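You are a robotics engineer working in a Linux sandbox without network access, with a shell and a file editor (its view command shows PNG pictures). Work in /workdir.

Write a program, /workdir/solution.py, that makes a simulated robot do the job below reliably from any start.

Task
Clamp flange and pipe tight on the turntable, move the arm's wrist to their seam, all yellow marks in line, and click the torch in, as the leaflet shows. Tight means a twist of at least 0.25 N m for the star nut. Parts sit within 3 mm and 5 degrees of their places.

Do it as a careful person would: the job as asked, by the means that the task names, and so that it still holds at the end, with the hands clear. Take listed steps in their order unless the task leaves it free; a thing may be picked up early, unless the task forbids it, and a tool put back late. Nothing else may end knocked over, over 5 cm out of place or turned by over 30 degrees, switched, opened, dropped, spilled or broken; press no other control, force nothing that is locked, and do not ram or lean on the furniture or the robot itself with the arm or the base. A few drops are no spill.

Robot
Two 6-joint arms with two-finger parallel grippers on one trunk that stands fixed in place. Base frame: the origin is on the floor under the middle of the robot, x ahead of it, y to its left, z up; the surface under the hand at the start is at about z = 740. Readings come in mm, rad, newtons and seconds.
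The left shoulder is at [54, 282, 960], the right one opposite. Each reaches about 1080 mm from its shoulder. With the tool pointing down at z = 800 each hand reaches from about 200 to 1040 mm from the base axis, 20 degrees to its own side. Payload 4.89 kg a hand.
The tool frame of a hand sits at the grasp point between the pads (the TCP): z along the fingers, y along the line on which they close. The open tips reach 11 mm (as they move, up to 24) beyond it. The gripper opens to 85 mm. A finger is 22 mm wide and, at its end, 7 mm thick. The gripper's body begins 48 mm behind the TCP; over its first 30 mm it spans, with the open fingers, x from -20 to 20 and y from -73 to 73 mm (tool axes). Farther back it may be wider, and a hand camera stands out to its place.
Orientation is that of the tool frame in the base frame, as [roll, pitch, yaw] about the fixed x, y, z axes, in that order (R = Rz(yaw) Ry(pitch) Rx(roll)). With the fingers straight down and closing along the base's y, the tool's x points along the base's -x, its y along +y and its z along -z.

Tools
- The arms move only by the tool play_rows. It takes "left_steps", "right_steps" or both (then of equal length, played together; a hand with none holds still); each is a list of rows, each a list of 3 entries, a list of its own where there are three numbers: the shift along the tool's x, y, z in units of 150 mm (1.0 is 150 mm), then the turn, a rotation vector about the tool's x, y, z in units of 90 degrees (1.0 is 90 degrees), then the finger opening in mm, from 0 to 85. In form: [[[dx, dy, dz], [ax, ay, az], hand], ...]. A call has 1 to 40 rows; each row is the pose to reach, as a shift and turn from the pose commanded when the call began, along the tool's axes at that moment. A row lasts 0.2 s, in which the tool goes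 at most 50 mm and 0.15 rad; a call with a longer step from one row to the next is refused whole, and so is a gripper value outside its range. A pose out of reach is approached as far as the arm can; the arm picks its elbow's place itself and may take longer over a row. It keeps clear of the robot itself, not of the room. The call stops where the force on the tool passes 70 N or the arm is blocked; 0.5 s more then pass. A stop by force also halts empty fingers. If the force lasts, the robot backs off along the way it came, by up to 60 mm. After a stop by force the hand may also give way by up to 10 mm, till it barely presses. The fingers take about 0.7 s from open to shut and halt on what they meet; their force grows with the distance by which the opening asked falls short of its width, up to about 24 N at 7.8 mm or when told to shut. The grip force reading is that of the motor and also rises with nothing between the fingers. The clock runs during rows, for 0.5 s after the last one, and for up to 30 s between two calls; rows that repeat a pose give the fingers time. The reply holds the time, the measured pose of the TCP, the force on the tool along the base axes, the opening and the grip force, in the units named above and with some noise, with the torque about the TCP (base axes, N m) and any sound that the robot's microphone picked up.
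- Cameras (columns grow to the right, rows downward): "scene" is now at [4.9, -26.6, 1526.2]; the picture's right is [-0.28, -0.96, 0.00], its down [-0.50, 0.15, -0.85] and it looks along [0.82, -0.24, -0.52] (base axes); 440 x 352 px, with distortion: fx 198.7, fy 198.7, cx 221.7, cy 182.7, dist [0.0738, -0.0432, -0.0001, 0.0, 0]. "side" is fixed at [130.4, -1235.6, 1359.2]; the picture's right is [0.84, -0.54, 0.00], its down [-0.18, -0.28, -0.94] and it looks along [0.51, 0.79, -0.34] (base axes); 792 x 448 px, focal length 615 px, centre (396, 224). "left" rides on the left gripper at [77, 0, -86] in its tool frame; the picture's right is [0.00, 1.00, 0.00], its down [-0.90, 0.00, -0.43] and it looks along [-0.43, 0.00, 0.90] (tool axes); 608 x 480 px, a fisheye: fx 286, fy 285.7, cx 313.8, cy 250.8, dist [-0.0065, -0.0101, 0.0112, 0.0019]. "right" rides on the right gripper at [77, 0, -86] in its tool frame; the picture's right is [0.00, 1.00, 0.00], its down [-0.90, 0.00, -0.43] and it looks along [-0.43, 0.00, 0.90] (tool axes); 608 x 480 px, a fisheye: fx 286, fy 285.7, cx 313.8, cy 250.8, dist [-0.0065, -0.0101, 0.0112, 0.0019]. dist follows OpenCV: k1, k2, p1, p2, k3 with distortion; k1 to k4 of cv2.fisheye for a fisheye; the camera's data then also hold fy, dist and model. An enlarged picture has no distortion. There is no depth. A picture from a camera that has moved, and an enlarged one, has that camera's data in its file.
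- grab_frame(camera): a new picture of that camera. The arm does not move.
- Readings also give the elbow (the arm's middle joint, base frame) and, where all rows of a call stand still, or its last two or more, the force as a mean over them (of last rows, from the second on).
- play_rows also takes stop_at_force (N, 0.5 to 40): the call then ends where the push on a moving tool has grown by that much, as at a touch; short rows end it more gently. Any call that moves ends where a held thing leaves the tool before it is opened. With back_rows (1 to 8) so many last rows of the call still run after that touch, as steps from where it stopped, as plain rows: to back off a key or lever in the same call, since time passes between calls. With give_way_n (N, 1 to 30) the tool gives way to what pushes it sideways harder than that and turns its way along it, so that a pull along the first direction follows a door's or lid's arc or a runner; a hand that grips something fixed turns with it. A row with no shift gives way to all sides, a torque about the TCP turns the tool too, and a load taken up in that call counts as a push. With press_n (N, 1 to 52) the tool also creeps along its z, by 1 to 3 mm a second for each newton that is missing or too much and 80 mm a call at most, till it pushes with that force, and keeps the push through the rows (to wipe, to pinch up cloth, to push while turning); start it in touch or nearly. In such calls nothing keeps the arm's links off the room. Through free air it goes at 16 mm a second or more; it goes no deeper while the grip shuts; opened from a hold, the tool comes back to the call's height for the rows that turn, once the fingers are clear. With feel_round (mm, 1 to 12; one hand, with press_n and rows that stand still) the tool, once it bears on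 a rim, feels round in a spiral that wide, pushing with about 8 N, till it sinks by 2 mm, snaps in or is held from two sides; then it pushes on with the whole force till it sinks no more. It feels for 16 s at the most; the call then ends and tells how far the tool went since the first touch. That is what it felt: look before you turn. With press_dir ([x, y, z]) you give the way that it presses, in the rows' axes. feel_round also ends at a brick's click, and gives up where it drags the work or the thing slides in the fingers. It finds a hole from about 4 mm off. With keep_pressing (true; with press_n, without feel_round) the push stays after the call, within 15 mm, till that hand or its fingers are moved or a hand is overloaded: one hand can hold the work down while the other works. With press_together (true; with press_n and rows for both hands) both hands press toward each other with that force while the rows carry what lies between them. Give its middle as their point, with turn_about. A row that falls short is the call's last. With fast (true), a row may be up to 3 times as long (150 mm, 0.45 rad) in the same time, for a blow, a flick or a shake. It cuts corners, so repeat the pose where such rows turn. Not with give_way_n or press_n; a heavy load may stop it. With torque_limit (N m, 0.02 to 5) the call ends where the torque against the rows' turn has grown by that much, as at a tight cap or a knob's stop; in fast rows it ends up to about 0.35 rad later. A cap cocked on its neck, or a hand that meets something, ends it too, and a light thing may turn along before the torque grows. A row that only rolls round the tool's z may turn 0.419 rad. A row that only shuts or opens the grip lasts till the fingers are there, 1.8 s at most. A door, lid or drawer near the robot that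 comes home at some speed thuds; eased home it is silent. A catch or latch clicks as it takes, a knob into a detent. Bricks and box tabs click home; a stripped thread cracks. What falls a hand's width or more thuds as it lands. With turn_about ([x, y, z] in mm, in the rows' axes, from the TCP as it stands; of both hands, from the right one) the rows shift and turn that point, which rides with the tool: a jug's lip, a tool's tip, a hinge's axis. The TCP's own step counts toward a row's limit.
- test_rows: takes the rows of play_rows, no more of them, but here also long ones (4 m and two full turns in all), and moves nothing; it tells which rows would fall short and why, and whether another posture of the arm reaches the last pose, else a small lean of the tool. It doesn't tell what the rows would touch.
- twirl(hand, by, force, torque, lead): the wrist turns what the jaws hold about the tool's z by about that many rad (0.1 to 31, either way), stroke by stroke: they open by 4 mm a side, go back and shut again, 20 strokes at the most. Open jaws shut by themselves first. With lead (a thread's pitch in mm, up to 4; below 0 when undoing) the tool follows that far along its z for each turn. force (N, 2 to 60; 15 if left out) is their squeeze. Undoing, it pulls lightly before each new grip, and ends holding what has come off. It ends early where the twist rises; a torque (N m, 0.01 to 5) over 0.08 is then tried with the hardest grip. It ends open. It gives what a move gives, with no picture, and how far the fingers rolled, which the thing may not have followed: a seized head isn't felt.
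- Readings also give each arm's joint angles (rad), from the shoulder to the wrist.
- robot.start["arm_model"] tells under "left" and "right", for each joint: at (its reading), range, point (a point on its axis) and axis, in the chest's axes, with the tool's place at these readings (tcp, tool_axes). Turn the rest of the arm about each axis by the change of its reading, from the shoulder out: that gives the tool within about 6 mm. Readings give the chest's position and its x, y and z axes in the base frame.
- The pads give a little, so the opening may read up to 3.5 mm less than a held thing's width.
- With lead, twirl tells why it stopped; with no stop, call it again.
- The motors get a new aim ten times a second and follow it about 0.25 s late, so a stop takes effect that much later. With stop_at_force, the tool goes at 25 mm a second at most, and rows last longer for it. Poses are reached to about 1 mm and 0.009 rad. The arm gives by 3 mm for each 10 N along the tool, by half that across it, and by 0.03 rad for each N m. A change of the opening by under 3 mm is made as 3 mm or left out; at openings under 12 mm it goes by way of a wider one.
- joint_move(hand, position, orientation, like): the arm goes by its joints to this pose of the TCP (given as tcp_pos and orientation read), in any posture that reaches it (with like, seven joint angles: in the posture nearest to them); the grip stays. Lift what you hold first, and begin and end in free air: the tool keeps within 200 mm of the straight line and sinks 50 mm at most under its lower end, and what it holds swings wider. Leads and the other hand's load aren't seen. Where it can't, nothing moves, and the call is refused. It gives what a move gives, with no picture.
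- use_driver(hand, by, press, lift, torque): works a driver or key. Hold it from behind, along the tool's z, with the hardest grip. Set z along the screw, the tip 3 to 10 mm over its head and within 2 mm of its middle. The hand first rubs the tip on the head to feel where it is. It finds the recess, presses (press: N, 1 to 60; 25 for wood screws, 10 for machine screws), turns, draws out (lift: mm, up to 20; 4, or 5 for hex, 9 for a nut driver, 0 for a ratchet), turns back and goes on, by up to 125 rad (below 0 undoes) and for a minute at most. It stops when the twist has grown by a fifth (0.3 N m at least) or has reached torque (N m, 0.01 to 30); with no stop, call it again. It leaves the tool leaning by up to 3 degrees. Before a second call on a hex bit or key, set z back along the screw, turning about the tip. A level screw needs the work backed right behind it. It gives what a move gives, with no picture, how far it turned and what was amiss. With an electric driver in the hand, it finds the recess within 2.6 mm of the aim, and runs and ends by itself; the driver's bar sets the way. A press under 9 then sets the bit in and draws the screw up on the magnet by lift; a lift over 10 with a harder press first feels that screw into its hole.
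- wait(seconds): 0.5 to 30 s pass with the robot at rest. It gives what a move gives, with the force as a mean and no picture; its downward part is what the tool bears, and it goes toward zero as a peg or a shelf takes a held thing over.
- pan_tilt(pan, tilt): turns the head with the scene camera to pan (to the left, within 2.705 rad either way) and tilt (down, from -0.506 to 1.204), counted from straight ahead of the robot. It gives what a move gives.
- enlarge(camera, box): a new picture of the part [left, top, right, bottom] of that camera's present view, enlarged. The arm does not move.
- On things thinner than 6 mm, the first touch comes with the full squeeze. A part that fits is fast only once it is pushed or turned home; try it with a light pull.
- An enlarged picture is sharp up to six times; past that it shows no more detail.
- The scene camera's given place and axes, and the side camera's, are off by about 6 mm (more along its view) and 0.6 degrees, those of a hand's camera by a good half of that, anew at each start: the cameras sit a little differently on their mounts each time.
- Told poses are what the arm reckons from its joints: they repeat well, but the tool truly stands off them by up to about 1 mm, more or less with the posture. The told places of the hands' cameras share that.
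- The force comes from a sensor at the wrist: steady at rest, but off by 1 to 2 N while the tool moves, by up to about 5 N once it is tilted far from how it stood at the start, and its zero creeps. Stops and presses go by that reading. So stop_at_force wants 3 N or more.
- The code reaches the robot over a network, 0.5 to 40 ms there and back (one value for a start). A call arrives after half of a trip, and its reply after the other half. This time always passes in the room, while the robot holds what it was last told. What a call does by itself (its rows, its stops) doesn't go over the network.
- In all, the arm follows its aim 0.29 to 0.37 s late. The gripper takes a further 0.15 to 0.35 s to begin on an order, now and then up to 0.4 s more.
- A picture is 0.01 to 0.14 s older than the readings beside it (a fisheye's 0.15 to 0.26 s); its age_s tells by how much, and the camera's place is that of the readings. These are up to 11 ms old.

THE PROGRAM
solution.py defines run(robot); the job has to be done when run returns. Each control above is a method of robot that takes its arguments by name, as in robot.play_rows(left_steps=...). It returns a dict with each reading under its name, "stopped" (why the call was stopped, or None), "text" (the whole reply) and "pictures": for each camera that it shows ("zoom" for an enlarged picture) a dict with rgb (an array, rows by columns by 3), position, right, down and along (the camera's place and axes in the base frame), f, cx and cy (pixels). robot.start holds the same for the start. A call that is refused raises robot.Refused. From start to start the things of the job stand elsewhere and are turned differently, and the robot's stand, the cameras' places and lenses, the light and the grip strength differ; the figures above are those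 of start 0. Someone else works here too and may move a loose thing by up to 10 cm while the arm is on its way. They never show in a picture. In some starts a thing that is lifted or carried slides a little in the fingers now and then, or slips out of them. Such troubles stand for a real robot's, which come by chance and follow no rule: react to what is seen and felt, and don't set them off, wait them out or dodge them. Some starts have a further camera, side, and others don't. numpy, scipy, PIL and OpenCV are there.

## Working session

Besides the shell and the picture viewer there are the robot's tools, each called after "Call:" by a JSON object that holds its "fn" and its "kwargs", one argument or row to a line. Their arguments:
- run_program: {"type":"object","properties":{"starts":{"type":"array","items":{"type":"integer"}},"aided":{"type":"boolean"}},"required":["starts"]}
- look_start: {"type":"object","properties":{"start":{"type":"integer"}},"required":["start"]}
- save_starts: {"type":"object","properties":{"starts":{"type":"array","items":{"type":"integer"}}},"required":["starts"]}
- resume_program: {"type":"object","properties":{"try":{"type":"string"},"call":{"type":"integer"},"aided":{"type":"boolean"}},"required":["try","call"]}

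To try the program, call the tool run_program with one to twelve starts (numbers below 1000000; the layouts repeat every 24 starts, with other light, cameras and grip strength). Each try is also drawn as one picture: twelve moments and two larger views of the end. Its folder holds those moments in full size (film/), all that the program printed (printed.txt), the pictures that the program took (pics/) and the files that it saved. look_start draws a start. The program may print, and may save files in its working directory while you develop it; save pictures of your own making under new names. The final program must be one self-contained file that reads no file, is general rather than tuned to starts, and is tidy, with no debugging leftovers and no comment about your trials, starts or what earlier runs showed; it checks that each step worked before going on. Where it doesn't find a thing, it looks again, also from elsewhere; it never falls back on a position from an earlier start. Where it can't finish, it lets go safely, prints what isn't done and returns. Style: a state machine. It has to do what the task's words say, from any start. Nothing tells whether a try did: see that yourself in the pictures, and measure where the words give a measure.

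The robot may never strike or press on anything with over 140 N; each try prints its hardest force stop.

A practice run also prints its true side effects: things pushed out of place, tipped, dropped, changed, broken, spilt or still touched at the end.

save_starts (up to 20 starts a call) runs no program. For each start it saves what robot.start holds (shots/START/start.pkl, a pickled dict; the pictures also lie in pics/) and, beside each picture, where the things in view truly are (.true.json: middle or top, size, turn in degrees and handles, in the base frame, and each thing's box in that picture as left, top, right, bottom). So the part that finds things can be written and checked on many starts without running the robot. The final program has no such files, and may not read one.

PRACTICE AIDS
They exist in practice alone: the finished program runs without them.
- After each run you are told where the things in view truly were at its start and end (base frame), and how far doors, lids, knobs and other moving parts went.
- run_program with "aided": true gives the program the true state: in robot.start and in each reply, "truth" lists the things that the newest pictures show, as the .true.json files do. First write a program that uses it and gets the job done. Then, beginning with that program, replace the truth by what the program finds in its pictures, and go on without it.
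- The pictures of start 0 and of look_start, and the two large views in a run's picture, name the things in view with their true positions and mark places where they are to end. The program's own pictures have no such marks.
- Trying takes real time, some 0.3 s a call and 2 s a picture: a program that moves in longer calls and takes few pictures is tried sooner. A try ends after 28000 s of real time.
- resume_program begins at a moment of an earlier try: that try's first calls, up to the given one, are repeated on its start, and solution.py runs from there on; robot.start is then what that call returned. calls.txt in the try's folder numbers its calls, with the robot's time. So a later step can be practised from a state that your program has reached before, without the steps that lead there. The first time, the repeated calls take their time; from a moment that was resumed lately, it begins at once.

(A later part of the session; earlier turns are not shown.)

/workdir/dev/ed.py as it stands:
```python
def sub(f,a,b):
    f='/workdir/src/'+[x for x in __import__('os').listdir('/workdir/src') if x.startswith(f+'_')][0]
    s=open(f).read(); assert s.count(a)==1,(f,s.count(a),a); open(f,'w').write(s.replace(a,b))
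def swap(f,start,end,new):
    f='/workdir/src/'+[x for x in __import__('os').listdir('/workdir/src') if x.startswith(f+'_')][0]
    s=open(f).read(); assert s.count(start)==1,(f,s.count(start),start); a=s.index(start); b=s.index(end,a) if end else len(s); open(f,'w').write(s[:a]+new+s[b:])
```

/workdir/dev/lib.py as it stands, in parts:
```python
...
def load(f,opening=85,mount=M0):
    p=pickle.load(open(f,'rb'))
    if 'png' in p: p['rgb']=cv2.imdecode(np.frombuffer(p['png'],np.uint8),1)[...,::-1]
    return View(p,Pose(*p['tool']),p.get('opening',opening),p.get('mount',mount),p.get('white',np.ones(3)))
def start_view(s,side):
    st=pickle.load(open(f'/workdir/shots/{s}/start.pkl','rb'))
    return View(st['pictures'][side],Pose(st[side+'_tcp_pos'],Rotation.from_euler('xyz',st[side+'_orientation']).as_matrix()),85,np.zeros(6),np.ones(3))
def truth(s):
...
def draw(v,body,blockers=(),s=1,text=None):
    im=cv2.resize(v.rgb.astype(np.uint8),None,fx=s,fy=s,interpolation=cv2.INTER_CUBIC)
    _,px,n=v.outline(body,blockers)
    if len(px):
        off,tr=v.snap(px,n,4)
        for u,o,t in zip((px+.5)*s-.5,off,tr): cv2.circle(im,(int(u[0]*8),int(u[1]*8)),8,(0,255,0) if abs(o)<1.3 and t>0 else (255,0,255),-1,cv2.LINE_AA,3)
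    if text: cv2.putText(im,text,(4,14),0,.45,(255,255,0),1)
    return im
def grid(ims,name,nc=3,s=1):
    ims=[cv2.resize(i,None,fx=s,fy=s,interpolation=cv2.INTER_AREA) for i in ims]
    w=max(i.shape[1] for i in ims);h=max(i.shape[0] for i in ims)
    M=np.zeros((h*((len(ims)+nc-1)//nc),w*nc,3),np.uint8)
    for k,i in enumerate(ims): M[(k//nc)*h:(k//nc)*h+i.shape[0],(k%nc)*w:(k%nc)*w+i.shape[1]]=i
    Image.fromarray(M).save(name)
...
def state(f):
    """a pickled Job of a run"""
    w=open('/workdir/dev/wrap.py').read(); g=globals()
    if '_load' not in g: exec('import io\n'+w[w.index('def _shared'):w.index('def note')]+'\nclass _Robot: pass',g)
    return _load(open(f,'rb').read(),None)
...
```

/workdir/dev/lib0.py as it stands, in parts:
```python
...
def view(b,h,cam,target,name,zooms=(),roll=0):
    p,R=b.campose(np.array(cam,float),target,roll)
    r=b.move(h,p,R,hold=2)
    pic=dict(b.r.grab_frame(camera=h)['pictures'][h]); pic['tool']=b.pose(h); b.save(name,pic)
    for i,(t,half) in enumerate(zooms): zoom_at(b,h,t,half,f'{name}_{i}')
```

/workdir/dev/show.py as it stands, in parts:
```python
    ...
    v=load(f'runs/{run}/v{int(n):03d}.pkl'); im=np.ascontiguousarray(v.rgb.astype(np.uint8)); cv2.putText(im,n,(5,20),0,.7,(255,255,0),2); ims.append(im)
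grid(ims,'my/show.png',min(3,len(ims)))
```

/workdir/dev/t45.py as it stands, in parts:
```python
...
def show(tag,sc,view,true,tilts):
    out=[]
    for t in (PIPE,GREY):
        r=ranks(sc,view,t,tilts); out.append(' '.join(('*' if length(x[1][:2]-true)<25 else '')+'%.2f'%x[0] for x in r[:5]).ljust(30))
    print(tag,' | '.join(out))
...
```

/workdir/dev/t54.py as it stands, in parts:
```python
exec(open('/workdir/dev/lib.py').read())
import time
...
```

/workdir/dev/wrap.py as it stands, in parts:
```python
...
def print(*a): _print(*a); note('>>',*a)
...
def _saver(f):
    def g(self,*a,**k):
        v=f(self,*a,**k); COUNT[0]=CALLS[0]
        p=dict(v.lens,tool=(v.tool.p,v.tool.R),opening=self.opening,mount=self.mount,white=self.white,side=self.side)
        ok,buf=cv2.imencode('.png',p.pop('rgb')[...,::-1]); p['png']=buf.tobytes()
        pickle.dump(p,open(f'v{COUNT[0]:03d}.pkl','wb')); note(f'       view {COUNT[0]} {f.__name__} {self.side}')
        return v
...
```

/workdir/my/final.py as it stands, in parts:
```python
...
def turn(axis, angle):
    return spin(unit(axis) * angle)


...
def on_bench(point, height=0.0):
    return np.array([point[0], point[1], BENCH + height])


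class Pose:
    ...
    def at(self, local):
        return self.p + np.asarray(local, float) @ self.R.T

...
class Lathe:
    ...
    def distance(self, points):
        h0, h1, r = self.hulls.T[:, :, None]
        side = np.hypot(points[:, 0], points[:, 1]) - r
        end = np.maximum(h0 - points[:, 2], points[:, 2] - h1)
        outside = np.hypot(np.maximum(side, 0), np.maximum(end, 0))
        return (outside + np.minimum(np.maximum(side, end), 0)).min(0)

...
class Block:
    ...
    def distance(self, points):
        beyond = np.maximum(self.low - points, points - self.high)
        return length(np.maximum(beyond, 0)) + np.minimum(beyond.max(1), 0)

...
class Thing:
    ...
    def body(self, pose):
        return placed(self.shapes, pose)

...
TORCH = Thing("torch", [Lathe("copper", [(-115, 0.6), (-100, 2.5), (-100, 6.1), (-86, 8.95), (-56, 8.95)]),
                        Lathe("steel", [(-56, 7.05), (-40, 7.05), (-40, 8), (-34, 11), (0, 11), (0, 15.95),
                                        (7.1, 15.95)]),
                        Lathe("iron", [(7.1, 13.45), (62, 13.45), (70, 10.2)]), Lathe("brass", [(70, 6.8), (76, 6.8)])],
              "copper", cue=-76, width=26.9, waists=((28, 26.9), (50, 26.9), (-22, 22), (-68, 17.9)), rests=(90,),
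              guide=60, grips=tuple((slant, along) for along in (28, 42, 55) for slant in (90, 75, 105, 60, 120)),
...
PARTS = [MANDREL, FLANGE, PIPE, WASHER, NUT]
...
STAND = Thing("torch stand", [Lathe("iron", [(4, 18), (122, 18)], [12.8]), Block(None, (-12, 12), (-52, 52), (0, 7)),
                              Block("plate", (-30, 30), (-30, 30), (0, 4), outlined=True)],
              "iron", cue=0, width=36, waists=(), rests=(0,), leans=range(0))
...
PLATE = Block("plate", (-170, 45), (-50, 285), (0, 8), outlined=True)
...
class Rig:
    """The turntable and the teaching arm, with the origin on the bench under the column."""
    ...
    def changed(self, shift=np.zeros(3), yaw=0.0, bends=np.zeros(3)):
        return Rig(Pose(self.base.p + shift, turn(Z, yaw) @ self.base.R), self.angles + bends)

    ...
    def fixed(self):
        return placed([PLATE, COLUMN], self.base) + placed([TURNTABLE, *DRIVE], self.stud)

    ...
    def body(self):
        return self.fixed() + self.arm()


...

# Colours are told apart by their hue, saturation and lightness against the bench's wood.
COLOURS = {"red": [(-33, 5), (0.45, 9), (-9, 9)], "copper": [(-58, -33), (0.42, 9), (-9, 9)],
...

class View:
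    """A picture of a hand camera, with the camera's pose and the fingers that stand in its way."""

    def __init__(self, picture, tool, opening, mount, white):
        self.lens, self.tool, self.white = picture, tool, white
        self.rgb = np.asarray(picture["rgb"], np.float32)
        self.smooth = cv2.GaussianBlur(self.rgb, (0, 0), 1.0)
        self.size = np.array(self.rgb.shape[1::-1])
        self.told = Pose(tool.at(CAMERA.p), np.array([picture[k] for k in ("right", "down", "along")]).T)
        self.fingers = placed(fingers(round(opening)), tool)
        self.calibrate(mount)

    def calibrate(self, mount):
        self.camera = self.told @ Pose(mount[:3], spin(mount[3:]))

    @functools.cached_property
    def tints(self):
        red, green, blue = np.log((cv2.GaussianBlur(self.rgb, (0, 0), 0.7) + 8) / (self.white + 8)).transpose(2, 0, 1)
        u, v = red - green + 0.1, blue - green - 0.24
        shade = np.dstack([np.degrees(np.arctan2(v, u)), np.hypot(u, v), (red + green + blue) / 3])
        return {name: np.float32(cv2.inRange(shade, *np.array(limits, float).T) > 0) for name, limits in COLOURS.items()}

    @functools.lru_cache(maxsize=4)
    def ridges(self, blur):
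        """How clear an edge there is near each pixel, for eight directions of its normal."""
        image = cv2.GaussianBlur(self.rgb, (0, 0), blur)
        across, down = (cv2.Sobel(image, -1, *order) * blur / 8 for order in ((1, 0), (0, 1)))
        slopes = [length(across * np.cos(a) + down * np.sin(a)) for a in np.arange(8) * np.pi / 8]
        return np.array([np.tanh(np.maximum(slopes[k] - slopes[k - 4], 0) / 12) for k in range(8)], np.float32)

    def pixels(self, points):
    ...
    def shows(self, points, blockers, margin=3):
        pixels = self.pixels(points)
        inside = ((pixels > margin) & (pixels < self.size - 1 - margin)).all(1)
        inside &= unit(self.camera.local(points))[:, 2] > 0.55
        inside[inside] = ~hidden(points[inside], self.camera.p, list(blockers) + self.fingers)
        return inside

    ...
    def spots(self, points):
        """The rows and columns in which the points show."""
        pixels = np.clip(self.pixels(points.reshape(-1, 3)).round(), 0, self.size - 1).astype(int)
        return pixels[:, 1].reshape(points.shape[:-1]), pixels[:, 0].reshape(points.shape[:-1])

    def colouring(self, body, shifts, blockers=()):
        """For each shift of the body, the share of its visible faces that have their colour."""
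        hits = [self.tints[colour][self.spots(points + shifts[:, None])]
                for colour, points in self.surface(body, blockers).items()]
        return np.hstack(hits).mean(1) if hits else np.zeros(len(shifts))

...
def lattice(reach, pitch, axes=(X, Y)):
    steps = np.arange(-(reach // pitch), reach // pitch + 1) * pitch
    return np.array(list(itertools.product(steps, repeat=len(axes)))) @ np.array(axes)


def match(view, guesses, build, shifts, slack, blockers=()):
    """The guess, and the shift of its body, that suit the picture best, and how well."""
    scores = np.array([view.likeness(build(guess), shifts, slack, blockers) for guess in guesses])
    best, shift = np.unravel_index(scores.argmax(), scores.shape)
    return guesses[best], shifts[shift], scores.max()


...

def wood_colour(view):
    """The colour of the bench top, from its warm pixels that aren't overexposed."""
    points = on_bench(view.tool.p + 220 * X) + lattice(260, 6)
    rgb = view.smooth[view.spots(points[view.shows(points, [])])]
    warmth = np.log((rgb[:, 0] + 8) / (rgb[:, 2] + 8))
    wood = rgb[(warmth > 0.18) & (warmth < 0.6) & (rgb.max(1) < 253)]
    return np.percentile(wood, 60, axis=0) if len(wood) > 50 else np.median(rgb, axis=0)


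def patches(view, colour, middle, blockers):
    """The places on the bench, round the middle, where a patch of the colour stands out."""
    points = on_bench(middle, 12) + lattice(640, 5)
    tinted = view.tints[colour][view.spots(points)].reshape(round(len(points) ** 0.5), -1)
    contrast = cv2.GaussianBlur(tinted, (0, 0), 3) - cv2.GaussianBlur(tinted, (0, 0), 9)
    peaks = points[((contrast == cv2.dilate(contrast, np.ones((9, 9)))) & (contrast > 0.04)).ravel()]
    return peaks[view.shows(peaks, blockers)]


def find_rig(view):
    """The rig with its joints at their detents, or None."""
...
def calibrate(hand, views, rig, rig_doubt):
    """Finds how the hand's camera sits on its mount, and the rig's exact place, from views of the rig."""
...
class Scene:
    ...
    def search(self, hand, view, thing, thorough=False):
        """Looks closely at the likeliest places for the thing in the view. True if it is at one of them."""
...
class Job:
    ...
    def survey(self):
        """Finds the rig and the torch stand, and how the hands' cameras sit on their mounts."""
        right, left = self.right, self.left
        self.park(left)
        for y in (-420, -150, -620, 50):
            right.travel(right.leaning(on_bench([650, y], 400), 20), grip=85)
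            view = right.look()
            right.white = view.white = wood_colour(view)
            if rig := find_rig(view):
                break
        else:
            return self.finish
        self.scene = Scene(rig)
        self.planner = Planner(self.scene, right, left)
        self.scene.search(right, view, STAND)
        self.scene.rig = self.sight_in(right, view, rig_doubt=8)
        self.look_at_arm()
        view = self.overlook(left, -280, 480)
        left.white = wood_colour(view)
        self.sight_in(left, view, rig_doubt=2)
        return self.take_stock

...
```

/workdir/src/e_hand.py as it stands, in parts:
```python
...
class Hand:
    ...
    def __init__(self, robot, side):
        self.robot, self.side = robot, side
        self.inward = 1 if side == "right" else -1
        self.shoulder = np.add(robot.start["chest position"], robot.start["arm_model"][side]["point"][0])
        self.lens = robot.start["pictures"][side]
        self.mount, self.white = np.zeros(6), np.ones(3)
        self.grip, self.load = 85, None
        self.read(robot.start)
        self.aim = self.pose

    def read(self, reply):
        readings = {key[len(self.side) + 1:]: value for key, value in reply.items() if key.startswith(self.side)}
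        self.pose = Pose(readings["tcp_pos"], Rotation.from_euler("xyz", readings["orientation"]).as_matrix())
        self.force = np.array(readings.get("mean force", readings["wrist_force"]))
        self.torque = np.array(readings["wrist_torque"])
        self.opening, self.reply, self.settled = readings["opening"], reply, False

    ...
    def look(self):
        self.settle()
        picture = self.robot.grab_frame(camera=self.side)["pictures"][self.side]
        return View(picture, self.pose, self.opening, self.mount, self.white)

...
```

```bash
cd /workdir && cat src/a_geometry.py && cat src/f_planning.py
```

```text
"""Sets up the pipe-weld trainer as its leaflet shows.

The mandrel, flange, pipe, washer and star nut go onto the turntable's stud, the nut is
tightened, the wrist, forearm and upper arm are turned to their yellow marks, and the torch is
clicked into the wrist. Things are found by fitting their outlines to the pictures of the hand
cameras. Lengths are in mm, angles in degrees, and "height" counts from the bench top.
"""
import collections
import functools
import itertools
from dataclasses import dataclass

import cv2
import numpy as np
from scipy.spatial.transform import Rotation

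X, Y, Z = np.eye(3)
BENCH = 740.0


# ---------------------------------------------------------------------------- geometry

def length(v):
    return np.sqrt(np.einsum("...i,...i", v, v))


def unit(v):
    v = np.asarray(v, float)
    return v / (length(v)[..., None] + 1e-12)


def cross(a, b):
    return np.array([a[1] * b[2] - a[2] * b[1], a[2] * b[0] - a[0] * b[2], a[0] * b[1] - a[1] * b[0]])


def spin(vector):
    """The rotation matrix of a rotation vector in degrees."""
    return cv2.Rodrigues(np.radians(np.asarray(vector, float)))[0]


def turn(axis, angle):
    return spin(unit(axis) * angle)


def angle_between(a, b):
    return np.degrees(np.arccos(np.clip(unit(a) @ unit(b), -1, 1)))


def angle_of(R):
    return np.degrees(np.arccos(np.clip((np.trace(R) - 1) / 2, -1, 1)))


def swing(a, b):
    """The rotation vector that takes direction a to direction b by the shortest way."""
    return unit(cross(a, b)) * angle_between(a, b)


def on_bench(point, height=0.0):
    return np.array([point[0], point[1], BENCH + height])


class Pose:
    def __init__(self, p=(0, 0, 0), R=np.eye(3)):
        self.p, self.R = np.asarray(p, float), R
        self.x, self.y, self.z = R.T

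    def __matmul__(self, other):
        return Pose(self.at(other.p), self.R @ other.R)

    def at(self, local):
        return self.p + np.asarray(local, float) @ self.R.T

    def local(self, points):
        return (points - self.p) @ self.R

    def inverse(self):
        return Pose(-self.p @ self.R, self.R.T)

    def shifted(self, shift):
        return Pose(self.p + shift, self.R)

    def turned(self, vector, about):
        R = spin(vector)
        return Pose(about + R @ (self.p - about), R @ self.R)


def about_axis(pose, bearing):
    return pose @ Pose(R=turn(Z, bearing))


# ---------------------------------------------------------------------------- shapes
# A body is a list of (shape, pose). Each shape answers in its own frame.

def ring(radius, height, count, lobes=0.0):
    """Points and tangents round a circle, or round a six-lobed star with notches that deep."""
    angle = (np.arange(count + 1)[:, None] + [0, 0.01]) * 2 * np.pi / count
    r = radius - lobes * (1 - np.abs(np.cos(3 * angle)))
    points = np.stack([r * np.cos(angle), r * np.sin(angle), np.full_like(r, height)], -1)[:-1]
    return points[:, 0], unit(points[:, 1] - points[:, 0])


class Lathe:
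    """A solid of revolution about z, given by (height, radius) pairs from the bottom up."""

    def __init__(self, colour, profile, bores=(), lobes=0.0):
        self.colour, self.lobes = colour, lobes
        bottom, top = profile[0][0], profile[-1][0]
        spans = [(*a, *b) for a, b in zip(profile, profile[1:]) if b[0] > a[0]]
        self.walls = [s for s in spans if s[2] - s[0] >= 4 and not lobes]
        self.cores = [(h0, h1, min(r0, r1) - lobes) for h0, r0, h1, r1 in spans]
        self.hulls = np.array([(h0, h1, max(r0, r1)) for h0, r0, h1, r1 in spans])
        self.middle = Z * (bottom + top) / 2
        self.extent = np.hypot((top - bottom) / 2, self.hulls[:, 2].max())
        path = np.array([(bottom, 0), *profile, (top, 0)], float)
        circles = [b for a, b, c in zip(path, path[1:], path[2:]) if angle_between(b - a, c - b) > 35]
        circles += [(h, r) for r in bores for h in (bottom, top)]
        self.rims = [ring(r, h, int(np.clip(3 * r, 16, 72)), lobes) for h, r in circles if r > 2]
        skin = []
        for h0, r0, h1, r1 in spans:
            count = round((h1 - h0) / 7)
            for t in (np.arange(count) + 0.5) / max(count, 1):
                points = ring(r0 + t * (r1 - r0) - lobes / 2, h0 + t * (h1 - h0), 12)[0]
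                skin.append((points, unit(points * [1, 1, 0])))
        inner = max((r for r in bores if r < profile[-1][1] - 4), default=0)    # a thin tube's mouth counts as a face
        faces = [(bottom, inner, profile[0][1]), (top, profile[-1][1], inner)]
        faces += [(a[0], a[1], b[1]) for a, b in zip(profile, profile[1:]) if a[0] == b[0]]
        for h, below, above in faces:
            if abs(below - above) > 3:
                skin.append((ring((below + above) / 2, h, 12)[0], np.tile(Z * np.sign(below - above), (12, 1))))
        self.skin = [np.vstack(column) for column in zip(*skin)]

    def edges(self, eye):
        lines = []
        for points, tangents in self.rims:
            facing = ((eye - points) * np.cross(tangents, Z)).sum(1) > 0
            near_end = (points[:, 2] > self.middle[2]) == (eye[2] > self.middle[2])
            lines.append((points[facing | near_end], tangents[facing | near_end]) if self.lobes else (points, tangents))
        azimuth, distance = np.arctan2(eye[1], eye[0]), np.hypot(eye[0], eye[1]) + 1e-9
        for h0, r0, h1, r1 in self.walls:
            cosine = (r0 + (r1 - r0) * (eye[2] - h0) / (h1 - h0)) / distance
            if abs(cosine) < 0.97:
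                t = np.linspace(0.1, 0.9, int(np.clip((h1 - h0) / 2, 3, 20)))[:, None]
                for a in azimuth + np.arccos(cosine) * np.array([1, -1]):
                    out = np.array([np.cos(a), np.sin(a), 0])
                    along = (r1 - r0) * out + (h1 - h0) * Z
                    lines.append((r0 * out + h0 * Z + t * along, np.tile(unit(along), (len(t), 1))))
        return [np.vstack(column) for column in zip(*lines)]

    def hides(self, points, eye):
        ray = eye - points + 1e-9
        a, b = (ray[:, :2] ** 2).sum(1), (ray[:, :2] * points[:, :2]).sum(1)
        c = (points[:, :2] ** 2).sum(1)
        hidden = np.zeros(len(points), bool)
        for h0, h1, r in self.cores:
            root = np.sqrt(np.maximum(b * b - a * (c - (r - 0.25) ** 2), 0))
            ends = (np.array([[h0 + 0.25], [h1 - 0.25]]) - points[:, 2]) / ray[:, 2]
            enter = np.maximum(np.maximum((-b - root) / a, ends.min(0)), 0)
            hidden |= enter < np.minimum(np.minimum((-b + root) / a, ends.max(0)), 1)
        return hidden

    def distance(self, points):
        h0, h1, r = self.hulls.T[:, :, None]
        side = np.hypot(points[:, 0], points[:, 1]) - r
        end = np.maximum(h0 - points[:, 2], points[:, 2] - h1)
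        outside = np.hypot(np.maximum(side, 0), np.maximum(end, 0))
        return (outside + np.minimum(np.maximum(side, end), 0)).min(0)

    def cloud(self):
        return np.vstack([ring(r, h, 12)[0] for h0, h1, r in self.hulls
                          for h in np.linspace(h0, h1, 2 + int((h1 - h0) / 12))])


class Block:
    """A box between two corners. Only the rim of its top counts as an outline, and only if asked."""

    def __init__(self, colour, xs, ys, zs, outlined=False):
        self.colour, self.outlined = colour, outlined
        self.low, self.high = np.sort(np.array([xs, ys, zs], float)).T
        self.middle, self.extent = (self.low + self.high) / 2, length(self.high - self.low) / 2
        top = np.array([self.low + (self.high - self.low) * [u, v, 1]
                        for u in (0.1, 0.3, 0.7, 0.9) for v in (0.1, 0.3, 0.7, 0.9)])
        self.skin = [top, np.tile(Z, (len(top), 1))]

    def edges(self, eye):
        corners = self.low + (self.high - self.low) * np.array([[0, 0, 1], [1, 0, 1], [1, 1, 1], [0, 1, 1]])
        t = np.linspace(0.05, 0.95, 30 if self.outlined else 0)[:, None]
        lines = [(a + t * (b - a), np.tile(unit(b - a), (len(t), 1)))
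                 for a, b in zip(corners, np.roll(corners, 1, 0))]
        return [np.vstack(column) for column in zip(*lines)]

    def hides(self, points, eye):
        ends = (np.array([self.low + 0.25, self.high - 0.25])[:, None] - points) / (eye - points + 1e-9)
        return np.maximum(ends.min(0).max(1), 0) < np.minimum(ends.max(0).min(1), 1)

    def distance(self, points):
        beyond = np.maximum(self.low - points, points - self.high)
        return length(np.maximum(beyond, 0)) + np.minimum(beyond.max(1), 0)

    def cloud(self):
        counts = 2 + ((self.high - self.low) / 13).astype(int)
        grid = np.array(list(itertools.product(*map(range, counts)))) / (counts - 1)
        return self.low + grid[((grid == 0) | (grid == 1)).any(1)] * (self.high - self.low)


def placed(shapes, pose=Pose()):
    return [(shape, pose) for shape in shapes]


def cloud(body):
    return np.vstack([pose.at(shape.cloud()) for shape, pose in body])


def bounds(body):
    """The middles and radii of balls round the body's shapes."""
    return (np.array([pose.p + pose.R @ shape.middle for shape, pose in body]),
            np.array([shape.extent for shape, _ in body]))


def hidden(points, eye, body):
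    """Which of the points the body hides from the eye."""
    result = np.zeros(len(points), bool)
    if len(points):
        rays = unit(points - eye)
        mean = unit(rays.mean(0))
        fan = np.arccos(min((rays @ mean).min(), 1))
        middles, extents = bounds(body)
        ways = middles - eye
        sizes = extents / length(ways)
        near = (sizes >= 1) | (np.arccos(np.clip(unit(ways) @ mean, -1, 1)) < fan + np.arcsin(np.minimum(sizes, 1)))
        for shape, pose in itertools.compress(body, near):
            result |= shape.hides(pose.local(points), pose.local(eye))
    return result


def clearance(points, body, enough=30.0):
    """The least distance from the points to the body, up to a distance that is enough."""
    middles, extents = bounds(body)
    gaps = np.sqrt(np.maximum((points ** 2).sum(1) - 2 * middles @ points.T + (middles ** 2).sum(1)[:, None], 0))
    gaps -= extents[:, None]
    least = enough
    for (shape, pose), gap, nearest in zip(body, gaps, gaps.min(1)):
        if nearest < least:
            least = min(least, shape.distance(pose.local(points[gap < least])).min())
    return least


# ---------------------------------------------------------------------------- planning

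HOVER = 60.0            # how far above a grasp the hand stops to look
PAD_DEPTH = 14.0        # how far the finger tips go past the middle of what they grip
ABOVE_STUD = 18.0
TORCH_OUT = 130.0       # how far out of its seat the torch is lined up

# What a grasp is allowed: the fingers' spare opening, the room round the hand, and the range of the tips' depth.
ROOMY = [(22, 14, (PAD_DEPTH, 8)), (22, 7, (PAD_DEPTH, 6)), (14, 4, (PAD_DEPTH, 3))]
CRAMPED = [(10, 1.5, (7, 3))]


@dataclass
class Grasp:
    hand: Hand
    pose: Pose              # of the tool
    load: Load
    opening: int            # of the fingers on their way in and out


def gripping(frame, slant, along, width, depth=PAD_DEPTH):
    """The tool's pose for a grip across the frame's z axis, slanted against it about the frame's y."""
    R = frame.R @ turn(Y, -slant) @ DOWN
    return Pose(frame.at(along * Z) + (depth - tip_reach(width)) * R[:, 2], R)


def straddles(tool, opening, width, thing, pose):
    """Whether the fingers come down past the thing and shut to that width without meeting the rest of it."""
    def gap(opening, rise):
        hand = tool.shifted(rise * Z)
        return min(clearance(pose.at(thing.points), placed(fingers(round(opening)), hand), 3),
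                   clearance(hand.at(hand_cloud(round(opening))), thing.body(pose), 3))

    return gap(width + 4, 0) > 0 and all(gap(opening, rise) > 2.5 for rise in (0, 10, 20, 35))


def tilt_of(thing, pose):
    """The one of its rests in which the thing is."""
    return min(thing.rests, key=lambda tilt: abs(tilt - angle_between(pose.z, Z)))


def way_out(thing):
    """How far out of its seat the thing is clear of what it slides onto or into."""
    return TORCH_OUT if thing is TORCH else STUD_TOP + ABOVE_STUD - thing.seat


class Planner:
    """Chooses grasps, places and routes that the arms reach and that keep clear of the scene."""

    def __init__(self, scene, right, left):
        self.scene, self.right, self.left = scene, right, left

    def obstacles(self, without=None):
        return self.scene.visible(without) + placed([BENCH_TOP, *BENCH_BACK], self.scene.rig.base)

    @staticmethod
    def room(hand, pose, opening, obstacles, load=None):
        """How far the arm stays from the obstacles at that pose; minus infinity if it can't take it."""
        links = hand.links(pose)
        if links is None:
            return -np.inf
        room = min(clearance(pose.at(hand_cloud(round(opening))), obstacles),
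                   clearance(links, obstacles, LINK_RADIUS + 30) - LINK_RADIUS)
        return min(room, clearance((pose @ load.pose).at(load.thing.points), obstacles)) if load else room

    def room_from_above(self, hand, pose, opening, without):
        """The least room on the way straight up from the pose into the open, floors aside."""
        obstacles = [item for item in self.obstacles(without) if item[0] not in FLOORS]
        least = np.inf
        for rise in np.arange(0, 240, 30):
            room = self.room(hand, pose.shifted(rise * Z), opening, obstacles)
            least = min(least, room)
            if room < 0 or room > 22 and rise >= HOVER:
                break
        return least

    def above_floors(self, hand, pose, openings):
        """Whether the arm stays clear of the bench and what is flat on it, at all these openings."""
        floors, links = [item for item in self.obstacles() if item[0] in FLOORS], hand.links(pose)
        tips = np.vstack([cloud(placed(fingers(round(opening))[1::3], pose)) for opening in openings])
        return (clearance(tips, floors, 3) > 1.7 and clearance(cloud(placed(HOUSING, pose)), floors) > 6
                and links is not None and links[:, 2].min() > BENCH + LINK_RADIUS + 15)

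    # routes

    @staticmethod
    def exits(hand, pose):
        """The pose, and poses above it: drawn back or leaned, if that is needed to be within reach."""
        back, roll = unit((hand.shoulder - pose.p) * [1, 1, 0]), np.clip(hand.roll(pose), 1 - MOST_ROLL, MOST_ROLL - 1)
        poses = [pose]
        for height in (h for h in (110, 170, 240, 300, 360, 420) if BENCH + h > pose.p[2]):
            for shift, lean in ((0, 3), (10, 0)):
                ways = (hand.rolled(on_bench(pose.p + k * shift * back, height), turn(cross(Z, back), k * lean) @ pose.z, roll)
                        for k in range(20))
                way = next((way for way in ways if hand.reaches(way.shifted(6 * Z))), None)
                if way and not np.array_equal(way.p, poses[-1].p):
                    poses.append(way)
        return poses

    def route(self, hand, goal):
        """The poses by which the hand gets to the goal."""
        start, obstacles = hand.aim, self.obstacles()

        def room(pose):
            return self.room(hand, pose, max(hand.opening, hand.grip), obstacles, hand.load)

        def free(pose, margin):
            """Close to or straight above an end of the route, what room that end has will do."""
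            for end, end_room in ends:
                if length(pose.p - end.p) < 45 or length((pose.p - end.p)[:2]) < 25:
                    margin = min(margin, end_room - 1, max(end_room / 2, 3))
            return room(pose) >= margin

        @functools.lru_cache(maxsize=None)
        def passable(a, b, margin):
            return all(free(pose, margin) for pose in hand.between(a, b, 15))

        ends, routes = [(start, room(start)), (goal, room(goal))], []
        for up, down in itertools.product(self.exits(hand, start), self.exits(hand, goal)):
            middle = hand.rolled((up.p + down.p) / 2, unit(up.z + down.z), (hand.roll(up) + hand.roll(down)) / 2)
            front = middle.shifted((self.scene.rig.base.p[0] - 320 - middle.p[0]) * X)
            routes += [list(dict.fromkeys(way)) for way in ([start, up, down, goal], [start, up, front, down, goal])]
        routes.sort(key=lambda way: sum(30 + length(b.p - a.p) for a, b in zip(way, way[1:])))
        for margin, way in itertools.product((22, 12, 6), routes):
            legs = list(zip(way, way[1:]))
            if all(passable(a, b, margin) for a, b in legs[:1] + legs[::-1]):
                return way[1:] or [goal]
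        raise Mishap(f"there is no free way for the {hand.side} hand")

    # grasps

    def grasps(self, hand, thing, pose, grips, allowances=ROOMY):
        """The grasps by which the hand can take the thing where it is, the easiest first.

        Each of the grips is a slant, a place along the thing's axis and the thing's width there.
        """
        frames = [(about_axis(pose, bearing), 0) for bearing in range(0, 360, 15)]
        if tilt_of(thing, pose) % 180:
            level = unit(cross(Z, pose.z))
            pose = Pose(pose.p, np.array([cross(level, pose.z), level, pose.z]).T)
            ends = [pose, pose.turned(180 * Z, pose.at(thing.middle))] if thing in REVERSIBLE else [pose]
            frames = [(about_axis(end, side + lean), 6 * abs(lean))
                      for end in ends for side in (0, 180) for lean in (0, 8, -8, 16, -16)]
        options = []
        for (rank, grip), (frame, penalty) in itertools.product(enumerate(grips), frames):
            tool = gripping(frame, *grip)
            if tool.z[2] < -0.4 and hand.reaches(tool):
                cost = 25 * rank + penalty + 0.2 * abs(hand.roll(tool)) + 0.1 * angle_of(hand.aim.R.T @ tool.R)
                options.append((cost, frame, grip))
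        options.sort(key=lambda option: option[0])
        for spare, margin, depths in allowances:
            for _, frame, (slant, along, width) in options:
                opening, most_depth = min(round(width + spare), 85), depths[0]
                if abs(slant) < 70 and thing is not TORCH:
                    rise = along - 2 - 11 * abs(np.sin(np.radians(slant)))
                    most_depth = min(most_depth, rise / np.cos(np.radians(slant)))
                tools = (gripping(frame, slant, along, width, d) for d in np.arange(most_depth, depths[1] - 0.1, -1))
                tool = next((tool for tool in tools if self.above_floors(hand, tool, (width, opening))
                             and straddles(tool, opening, width, thing, frame)), None)
                if tool and self.room_from_above(hand, tool, opening, thing) > margin:
                    yield Grasp(hand, tool, Load(thing, tool.inverse() @ frame, width), opening)

    def final_grasp(self, thing, pose):
        """A grasp in which the right hand can fit the thing, or None."""
        if tilt_of(thing, pose) != thing.rests[0]:
            return None
        grasps = self.grasps(self.right, thing, pose, [(*grip, thing.width) for grip in thing.grips])
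        return next((grasp for grasp in itertools.islice(grasps, 30) if self.delivery(grasp.load)), None)

    def turning_grasps(self, thing, pose, tilt, allowances=ROOMY):
        """Grasps, by either hand, that take the thing from where it is and suit a turn to that tilt."""
        now = tilt_of(thing, pose)
        if now == 0:
            grips = [(*grip, thing.width) for grip in (*thing.grips, *((k, thing.grips[0][1]) for k in (0, 25, 38)))]
        else:
            leans = {slant: max(abs(slant - now), abs(slant - tilt)) for slant in range(0, 181, 15)}
            grips = [(sign * slant, *waist) for waist in thing.waists for slant in sorted(leans, key=leans.get)
                     for sign in (1, -1) if leans[slant] < 70]
        for hand in (self.right, self.left):
            yield from itertools.islice(self.grasps(hand, thing, pose, grips, allowances), 6)

    def leads_on(self, thing, pose):
        """Whether the thing can be fitted from that pose, or else be turned closer to upright."""
        if nearer := [tilt for tilt in thing.rests if tilt < tilt_of(thing, pose)]:
            return any(any(self.turning_grasps(thing, pose, tilt)) for tilt in nearer)
        return bool(self.final_grasp(thing, pose))

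    def transfer(self, thing):
        """A grasp, and a place to set the thing down at, that bring it closer to being fitted."""
        pose = self.scene.loose[thing]
        tilts = [tilt for tilt in thing.rests if tilt <= tilt_of(thing, pose)]
        for allowances, tilt in itertools.product((ROOMY, CRAMPED), tilts):
            for grasp in self.turning_grasps(thing, pose, tilt, allowances):
                if place := self.placement(grasp.hand, grasp.load, tilt, pose.p):
                    return grasp, place
        raise Mishap(f"neither hand can take the {thing.name} where it is")

    def placement(self, hand, load, tilt, near):
        """The tool's pose at which the load rests at that tilt on a free spot of the bench, or None."""
        thing, base = load.thing, self.scene.rig.base
        obstacles = [item for item in self.obstacles(thing) if item[0] is not BENCH_TOP]
        spots = [base.at([x, y, 0]) for x in range(-280, 0, 35) for y in range(-330, 560, 35)]
        spots = [spot for spot in spots if 500 < length((spot - self.right.shoulder)[:2]) < 880]
        spots.sort(key=lambda spot: length(spot - near))
        for margin, spot in itertools.product((42, 25), spots):
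            if clearance(spot[None] + 10 * Z, obstacles, 200) < margin + thing.width / 2:
                continue
            options = []
            for yaw, bearing in itertools.product(range(0, 360, 30), range(0, 360, 8) if tilt % 180 else (0,)):
                pose = thing.resting(spot, tilt, yaw, bearing)
                pose = pose.shifted((spot - pose.at(thing.middle)) * [1, 1, 0])
                tool = pose @ load.pose.inverse()
                if tool.z[2] < -0.35 and abs(tool.y[2]) < 0.1 and hand.reaches(tool):
                    options.append((abs(hand.roll(tool)), pose, tool))
            opening = min(load.width + 18, 85)
            for _, pose, tool in sorted(options, key=lambda option: option[0]):
                if (self.rests_freely(thing, pose, obstacles, margin)
                        and self.above_floors(hand, tool.shifted(2 * Z), (load.width, opening))
                        and self.room_from_above(hand, tool, opening, thing) > 12
                        and straddles(tool, opening, load.width, thing, pose) and self.leads_on(thing, pose)):
                    return tool
        return None

    def rests_freely(self, thing, pose, obstacles, margin):
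        points = pose.at(thing.points)
        inside = BENCH_TOP.low[:2] + 35 < self.scene.rig.base.local(points)[:, :2]
        return inside.all() and clearance(points, obstacles, margin) >= margin

    # fitting

    def withdrawn(self, seated, load, distance):
        """The tool's pose at which the load is that far out of its seat."""
        tool = seated.shifted(distance * self.scene.seat(load.thing).z)
        return self.right.eased(tool, (tool @ load.pose).p) if load.thing is NUT else tool

    def delivery(self, load):
        """The tool's pose at which the load is seated, and how far short of it the hand has to stop."""
        thing, hand = load.thing, self.right
        seat, out = self.scene.seat(thing), way_out(thing)
        near = [TURNTABLE, SOCKET] + [shape for part in self.scene.fitted for shape in part.shapes]
        obstacles = [item for item in self.obstacles(thing) if item[0] not in near]
        tools = [about_axis(seat, bearing) @ load.pose.inverse() for bearing in range(0, 360, 10)]
        if thing is TORCH:
            tools.sort(key=lambda tool: angle_between(tool.z, self.scene.rig.base.R @ [0.75, -0.3, -0.6]))
        else:
            tools.sort(key=lambda tool: abs(hand.roll(tool)))
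        stud_top = self.scene.rig.stud.at(ring(5, STUD_TOP, 8)[0])
        for tool in tools[:20]:
            poses = [self.withdrawn(tool, load, k * out) for k in (1, 0, 0.3, 0.6)]
            poses += [tool.shifted(-HOVER * tool.z)] * (thing is TORCH)
            if tool.z[2] < -0.25 and all(
                    self.room(hand, pose, min(load.width + 16, 85), obstacles) > 8 for pose in poses):
                blocked = (rise for rise in np.arange(out, -0.5, -1) if clearance(
                    stud_top, placed(fingers(round(load.width)), tool.shifted(rise * seat.z))) < 2.5)
                short = next(blocked, -1) + 1
                if thing is TORCH or short < max(thing.guide - thing.seat - 8, 1):
                    return tool, short
        return None

    def knob_path(self, joint):
        """The tool's pose as a function of the joint's angle, for a grasp that suits the whole turn."""
        rig, hand = self.scene.rig, self.right
        angles = np.linspace(rig.angles[joint.index], joint.goal, 7)
        rigs = [rig.bent(joint, angle) for angle in angles]
        others = rig.fixed() + self.scene.stack() + self.scene.clutter()
        options = []
        for slant, bearing in itertools.product(range(-120, 121, 10), range(0, 360, 15)):
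            grip = gripping(Pose(R=turn(Z, bearing)), slant, joint.grip, joint.width)
            tools = [bent.knobs[joint.index] @ grip for bent in rigs[::3]]
            if all(tool.z[2] < -0.55 for tool in tools):
                cost = sum(angle_between(tool.z, -Z) + 0.1 * abs(hand.roll(tool)) for tool in tools)
                options.append((cost, grip))
        options.sort(key=lambda option: option[0])
        for margin, (_, grip) in itertools.product((14, 9, 5), options):
            tools = [bent.knobs[joint.index] @ grip for bent in rigs]
            poses = list(zip(rigs, tools)) + [(rigs[k], tools[k].shifted(-HOVER * tools[k].z)) for k in (0, -1)]
            rolls = [hand.roll(tool) for tool in tools]
            if np.abs(np.diff(rolls)).max() < 90 and all(
                    self.room(hand, tool, joint.width + 22,
                              others + [item for item in self.scene.arm(bent) if item[0] not in (joint.knob, HANDLE_STEM)]) > margin
                    and hand.reaches(tool, spare=6) for bent, tool in poses):
                return lambda angle: rig.bent(joint, angle).knobs[joint.index] @ grip
        raise Mishap(f"the {joint.name}'s knob is out of reach")

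    def press_pose(self):
        """The tool's pose at which the shut fingers bear on the top of the torch's collar.

        That spot is right above the wrist's axis, so a push straight down turns no joint.
        """
        socket, hand = self.scene.rig.socket, self.right
        ahead = unit(-socket.z * [1, 1, 0])
        edge = socket.p + COLLAR_TOP @ np.array([ahead, Z])
        obstacles = [item for item in self.obstacles(TORCH) if item[0] is not SOCKET]
        for side in (-1, 1):
            R = np.array([side * ahead, side * cross(ahead, Z), -Z]).T
            tool = Pose(edge + 11 * ahead + tip_reach(0) * Z + 3.5 * R[:, 1], R)
            if all(self.room(hand, tool.shifted(rise * Z), 0, obstacles) > 6 for rise in (0, 30)):
                return tool
        raise Mishap("the torch's collar is out of reach")
```

```bash
cd /workdir && python - <<'E'
exec(open('dev/ed.py').read())
swap('c','# Colours are told apart','class View','''# Colours are told apart by their hue, saturation and lightness against the grey of the rig's plate.
COLOURS = {"red": [(-33, 5), (0.45, 9), (-9, 9)], "copper": [(-58, -33), (0.42, 9), (-9, 9)],
           "brass": [(-90, -62), (0.48, 9), (-9, 9)], "green": [(-130, -92), (0.15, 0.6), (-0.34, 9)],
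           "teal": [(-180, -130), (0.17, 9), (-9, 0.26)], "steel": [(-180, 180), (0, 0.14), (-0.34, 9)],
           "plate": [(-180, 180), (0, 0.15), (-0.54, 0.36)], "iron": [(-180, 180), (0, 0.36), (-9, -0.06)],
           "paper": [(-180, 180), (0, 0.14), (0, 9)]}
USUAL_GREY = np.array([135.0, 139, 143])


''')
sub('c','opening, mount, white):\n        self.lens, self.tool, self.white = picture, tool, white','opening, mount, grey):\n        self.lens, self.tool, self.grey = picture, tool, grey')
swap('c','        red, green, blue = np.log','    @functools.lru_cache(maxsize=4)','''        red, green, blue = np.log((cv2.GaussianBlur(self.rgb, (0, 0), 0.7) + 8) / (self.grey + 8)).transpose(2, 0, 1)
        u, v = red - green - 0.04, blue - green + 0.04
        shade = np.dstack([np.degrees(np.arctan2(v, u)), np.hypot(u, v), (red + green + blue) / 3])
        return {name: np.float32(cv2.inRange(shade, *np.transpose(limits)) > 0) for name, limits in COLOURS.items()}

''')
swap('d','def wood_colour','def patches','''def plate_colour(view, rig):
    """The grey of the rig's plate as this camera shows it."""
    points = PLATE.middle + lattice(180, 6)
    points = rig.base.at(points[PLATE.distance(points) < 0] + 4 * Z)
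    points = points[view.shows(points, rig.body())]
    return np.median(view.smooth[view.spots(points)], axis=0) if len(points) > 50 else view.grey


''')
sub('e','self.mount, self.white = np.zeros(6), np.ones(3)','self.mount, self.grey = np.zeros(6), USUAL_GREY')
import re
f='src/e_hand.py'; s=open(f).read().replace('self.white','self.grey'); open(f,'w').write(s)
sub('g','''            view = right.look()
            right.white = view.white = wood_colour(view)
            if rig := find_rig(view):
                break
        else:
            return self.finish
''','''            view = right.look()
            if rig := find_rig(view):
                break
        else:
            return self.finish
        right.grey = plate_colour(view, rig)
''')
sub('g','self.scene.search(right, view, STAND)','self.scene.search(right, right.look(), STAND)')
sub('g','left.white = wood_colour(view)','left.grey = plate_colour(view, self.scene.rig)')
f='dev/wrap.py'; s=open(f).read().replace('white=self.white','grey=self.grey'); open(f,'w').write(s)
f='dev/lib.py'; s=open(f).read().replace("p.get('white',np.ones(3)))","p['grey'] if 'grey' in p else (p['white']+8)*np.exp([-.547,-.407,-.127])-8 if p.get('white',[0])[0]>2 else USUAL_GREY)").replace("85,np.zeros(6),np.ones(3))","85,np.zeros(6),USUAL_GREY)"); open(f,'w').write(s)
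E
cat > dev/t60.py <<'E'
# old (wood) against new (plate) colour reference on the recorded views
exec(open('/workdir/dev/lib.py').read())
import re
BY={t.name:t for t in [*PARTS,TORCH,STAND]}
res=collections.defaultdict(list)
for run in sorted(glob.glob('runs/02[0136]_*')+glob.glob('runs/018*')):
    log=open(run+'/log.txt').read().split('\n')
    m=[l for l in log if l.startswith('calibrated right')]
    if not m: continue
    mount,p,x=[np.array(eval(a)) for a in re.findall(r'\[[^\]]*\]',m[0])]
    rig=Rig(Pose(p,turn(Z,np.degrees(np.arctan2(x[1],x[0])))),[90,45,0])
    first={}
    for l in log:
        if re.match(r'\s+view \d+ look ',l): first.setdefault(l.split()[3],int(l.split()[1]))
    t0=__import__('time').time()
    v=load(f"{run}/v{first['right']:03d}.pkl"); v.grey=USUAL_GREY; v.calibrate(np.zeros(6)); r=find_rig(v)
    grey={'right':plate_colour(v,r),'left':plate_colour(load(f"{run}/v{first['left']:03d}.pkl"),rig)}
    last=None; out=[]; old={}
    for l in log:
        if re.match(r'\s+view \d+ ',l): last=int(l.split()[1]),l.split()[3]
        mm=re.match(r'identify (.*?) \[([\d.]+)\] \[(.*?)\] \[(.*?)\]',l)
        if mm and abs(float(mm[4].split()[2])-1)<.01:
            th=BY[mm[1]]; pose=Pose(np.array(mm[3].split(),float))
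            a=load(f'{run}/v{last[0]:03d}.pkl'); b=load(f'{run}/v{last[0]:03d}.pkl'); b.grey=grey[last[1]]; old[last[1]]=a.grey
            ca,cb=[w.colouring(th.body(pose),np.zeros((1,3)))[0] for w in (a,b)]
            res[th.name].append((ca,cb))
    print(run[5:],(r.base.p-p).round(1),r.angles,*[(s[0],np.log((grey[s]+8)/(old[s]+8)).round(2)) for s in old],flush=True)
for k,a in res.items():
    a=np.array(a); print(k,len(a),'mean',a.mean(0),'p5',np.percentile(a,5,axis=0),'min',a.min(0))
E
OMP_NUM_THREADS=1 timeout 570 python dev/t60.py
```

```text
018_start15 [4.6 2.2 0. ] [90. 45.  0.] ('r', array([0.07, 0.08, 0.08]))
018_start17 [3.  1.7 0.3] [90. 45.  0.] ('r', array([0.1 , 0.12, 0.12]))
018_start18 [ 4.4 -1.2  0.4] [90. 45.  0.] ('r', array([0.06, 0.07, 0.06]))
018_start19 [-1.4  2.9  0.4] [90. 45.  0.] ('r', array([0.08, 0.08, 0.07]))
018_start24 [-0.  -2.7  0.5] [90. 45.  0.] ('r', array([0.05, 0.05, 0.04]))
018_start27 [-1.9  0.4  0.2] [90. 45.  0.] ('r', array([0.09, 0.09, 0.09]))
018_start28 [ 4.6 -1.2  0.3] [90. 45.  0.] ('r', array([0.08, 0.09, 0.09]))
018_start32 [-0.6 -6.5 -0. ] [90. 45.  0.] ('r', array([0.18, 0.21, 0.21]))Traceback (most recent call last):
  File "/workdir/dev/t60.py", line 17, in <module>
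    grey={'right':plate_colour(v,r),'left':plate_colour(load(f"{run}/v{first['left']:03d}.pkl"),rig)}
                  ~~~~~~~~~~~~^^^^^
  File "<string>", line 634, in plate_colour
AttributeError: 'NoneType' object has no attribute 'base'
```

```bash
cd /workdir && head -12 runs/018_start33/log.txt | cut -c1-150; cat > dev/t61.py <<'E'
exec(open('/workdir/dev/lib.py').read())
import re
run=sys.argv[1]
v=load(f"runs/{run}/v004.pkl"); v.grey=USUAL_GREY; v.calibrate(np.zeros(6))
guesses = [Rig(Pose(on_bench(v.tool.p + [ahead, aside, 0]), turn(Z, yaw)), [90, 45, 0])
               for ahead in (130, 280, 430) for aside in range(-450, 451, 150) for yaw in range(-28, 29, 7)]
rig, shift, s = match(v, guesses, Rig.fixed, lattice(75, 7.5), 4); print(rig.base.p+shift,rig.base.x,s)
grid([draw(v,rig.changed(shift).fixed(),s=2)],'my/show.png',1)
print(find_rig(v))
E
python dev/t61.py 018_start33
```

```text
  0    0.0 r [ 533.2 -171.8  378.4] z [0.0, 0.0, -1.0] q6 13 F [0. 0. 0.] T [0.0, 0.0, 0.0] op 85.3 
  0    0.0 l [558.2 263.7 427.5] z [0.0, 0.0, -1.0] q6 -3 F [0. 0. 0.] T [0.0, 0.0, 0.0] op 85.3 
== survey None call 0
  1    1.9 l [499.6 450.2 380. ] z [0.01, -0.01, -1.0] q6 0 F [-0.9  0.  -0.1] T [-0.01, -0.14, 0.0] op 85.3 
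  2    4.0 r [ 650.8 -420.7  400.5] z [0.34, 0.0, -0.94] q6 -0 F [-0.5  0.4  0. ] T [-0.04, -0.08, -0.04] op 85.3 
  3    5.0 r [ 650.7 -420.3  400.3] z [0.34, 0.0, -0.94] q6 0 F [-0.2  0.6  0.2] T [-0.08, -0.04, -0.05] op 85.3 
       view 4 look right
  5    9.5 r [ 650.2 -149.5  399.8] z [0.31, 0.14, -0.94] q6 -0 F [0.4 0.3 0.4] T [-0.04, 0.02, 0.02] op 85.3 
  6   10.5 r [ 650.3 -149.5  400. ] z [0.31, 0.14, -0.94] q6 0 F [0.2 0.4 0.2] T [-0.05, -0.03, 0.01] op 85.3 
       view 7 look right
       view 8 look_at right
identify torch stand [0.98] [ 870.  -547.6  740. ] [ 0. -0.  1.]
[ 960.7 -315.3  740. ] [0.97 0.24 0.  ] 0.7062408
None
```

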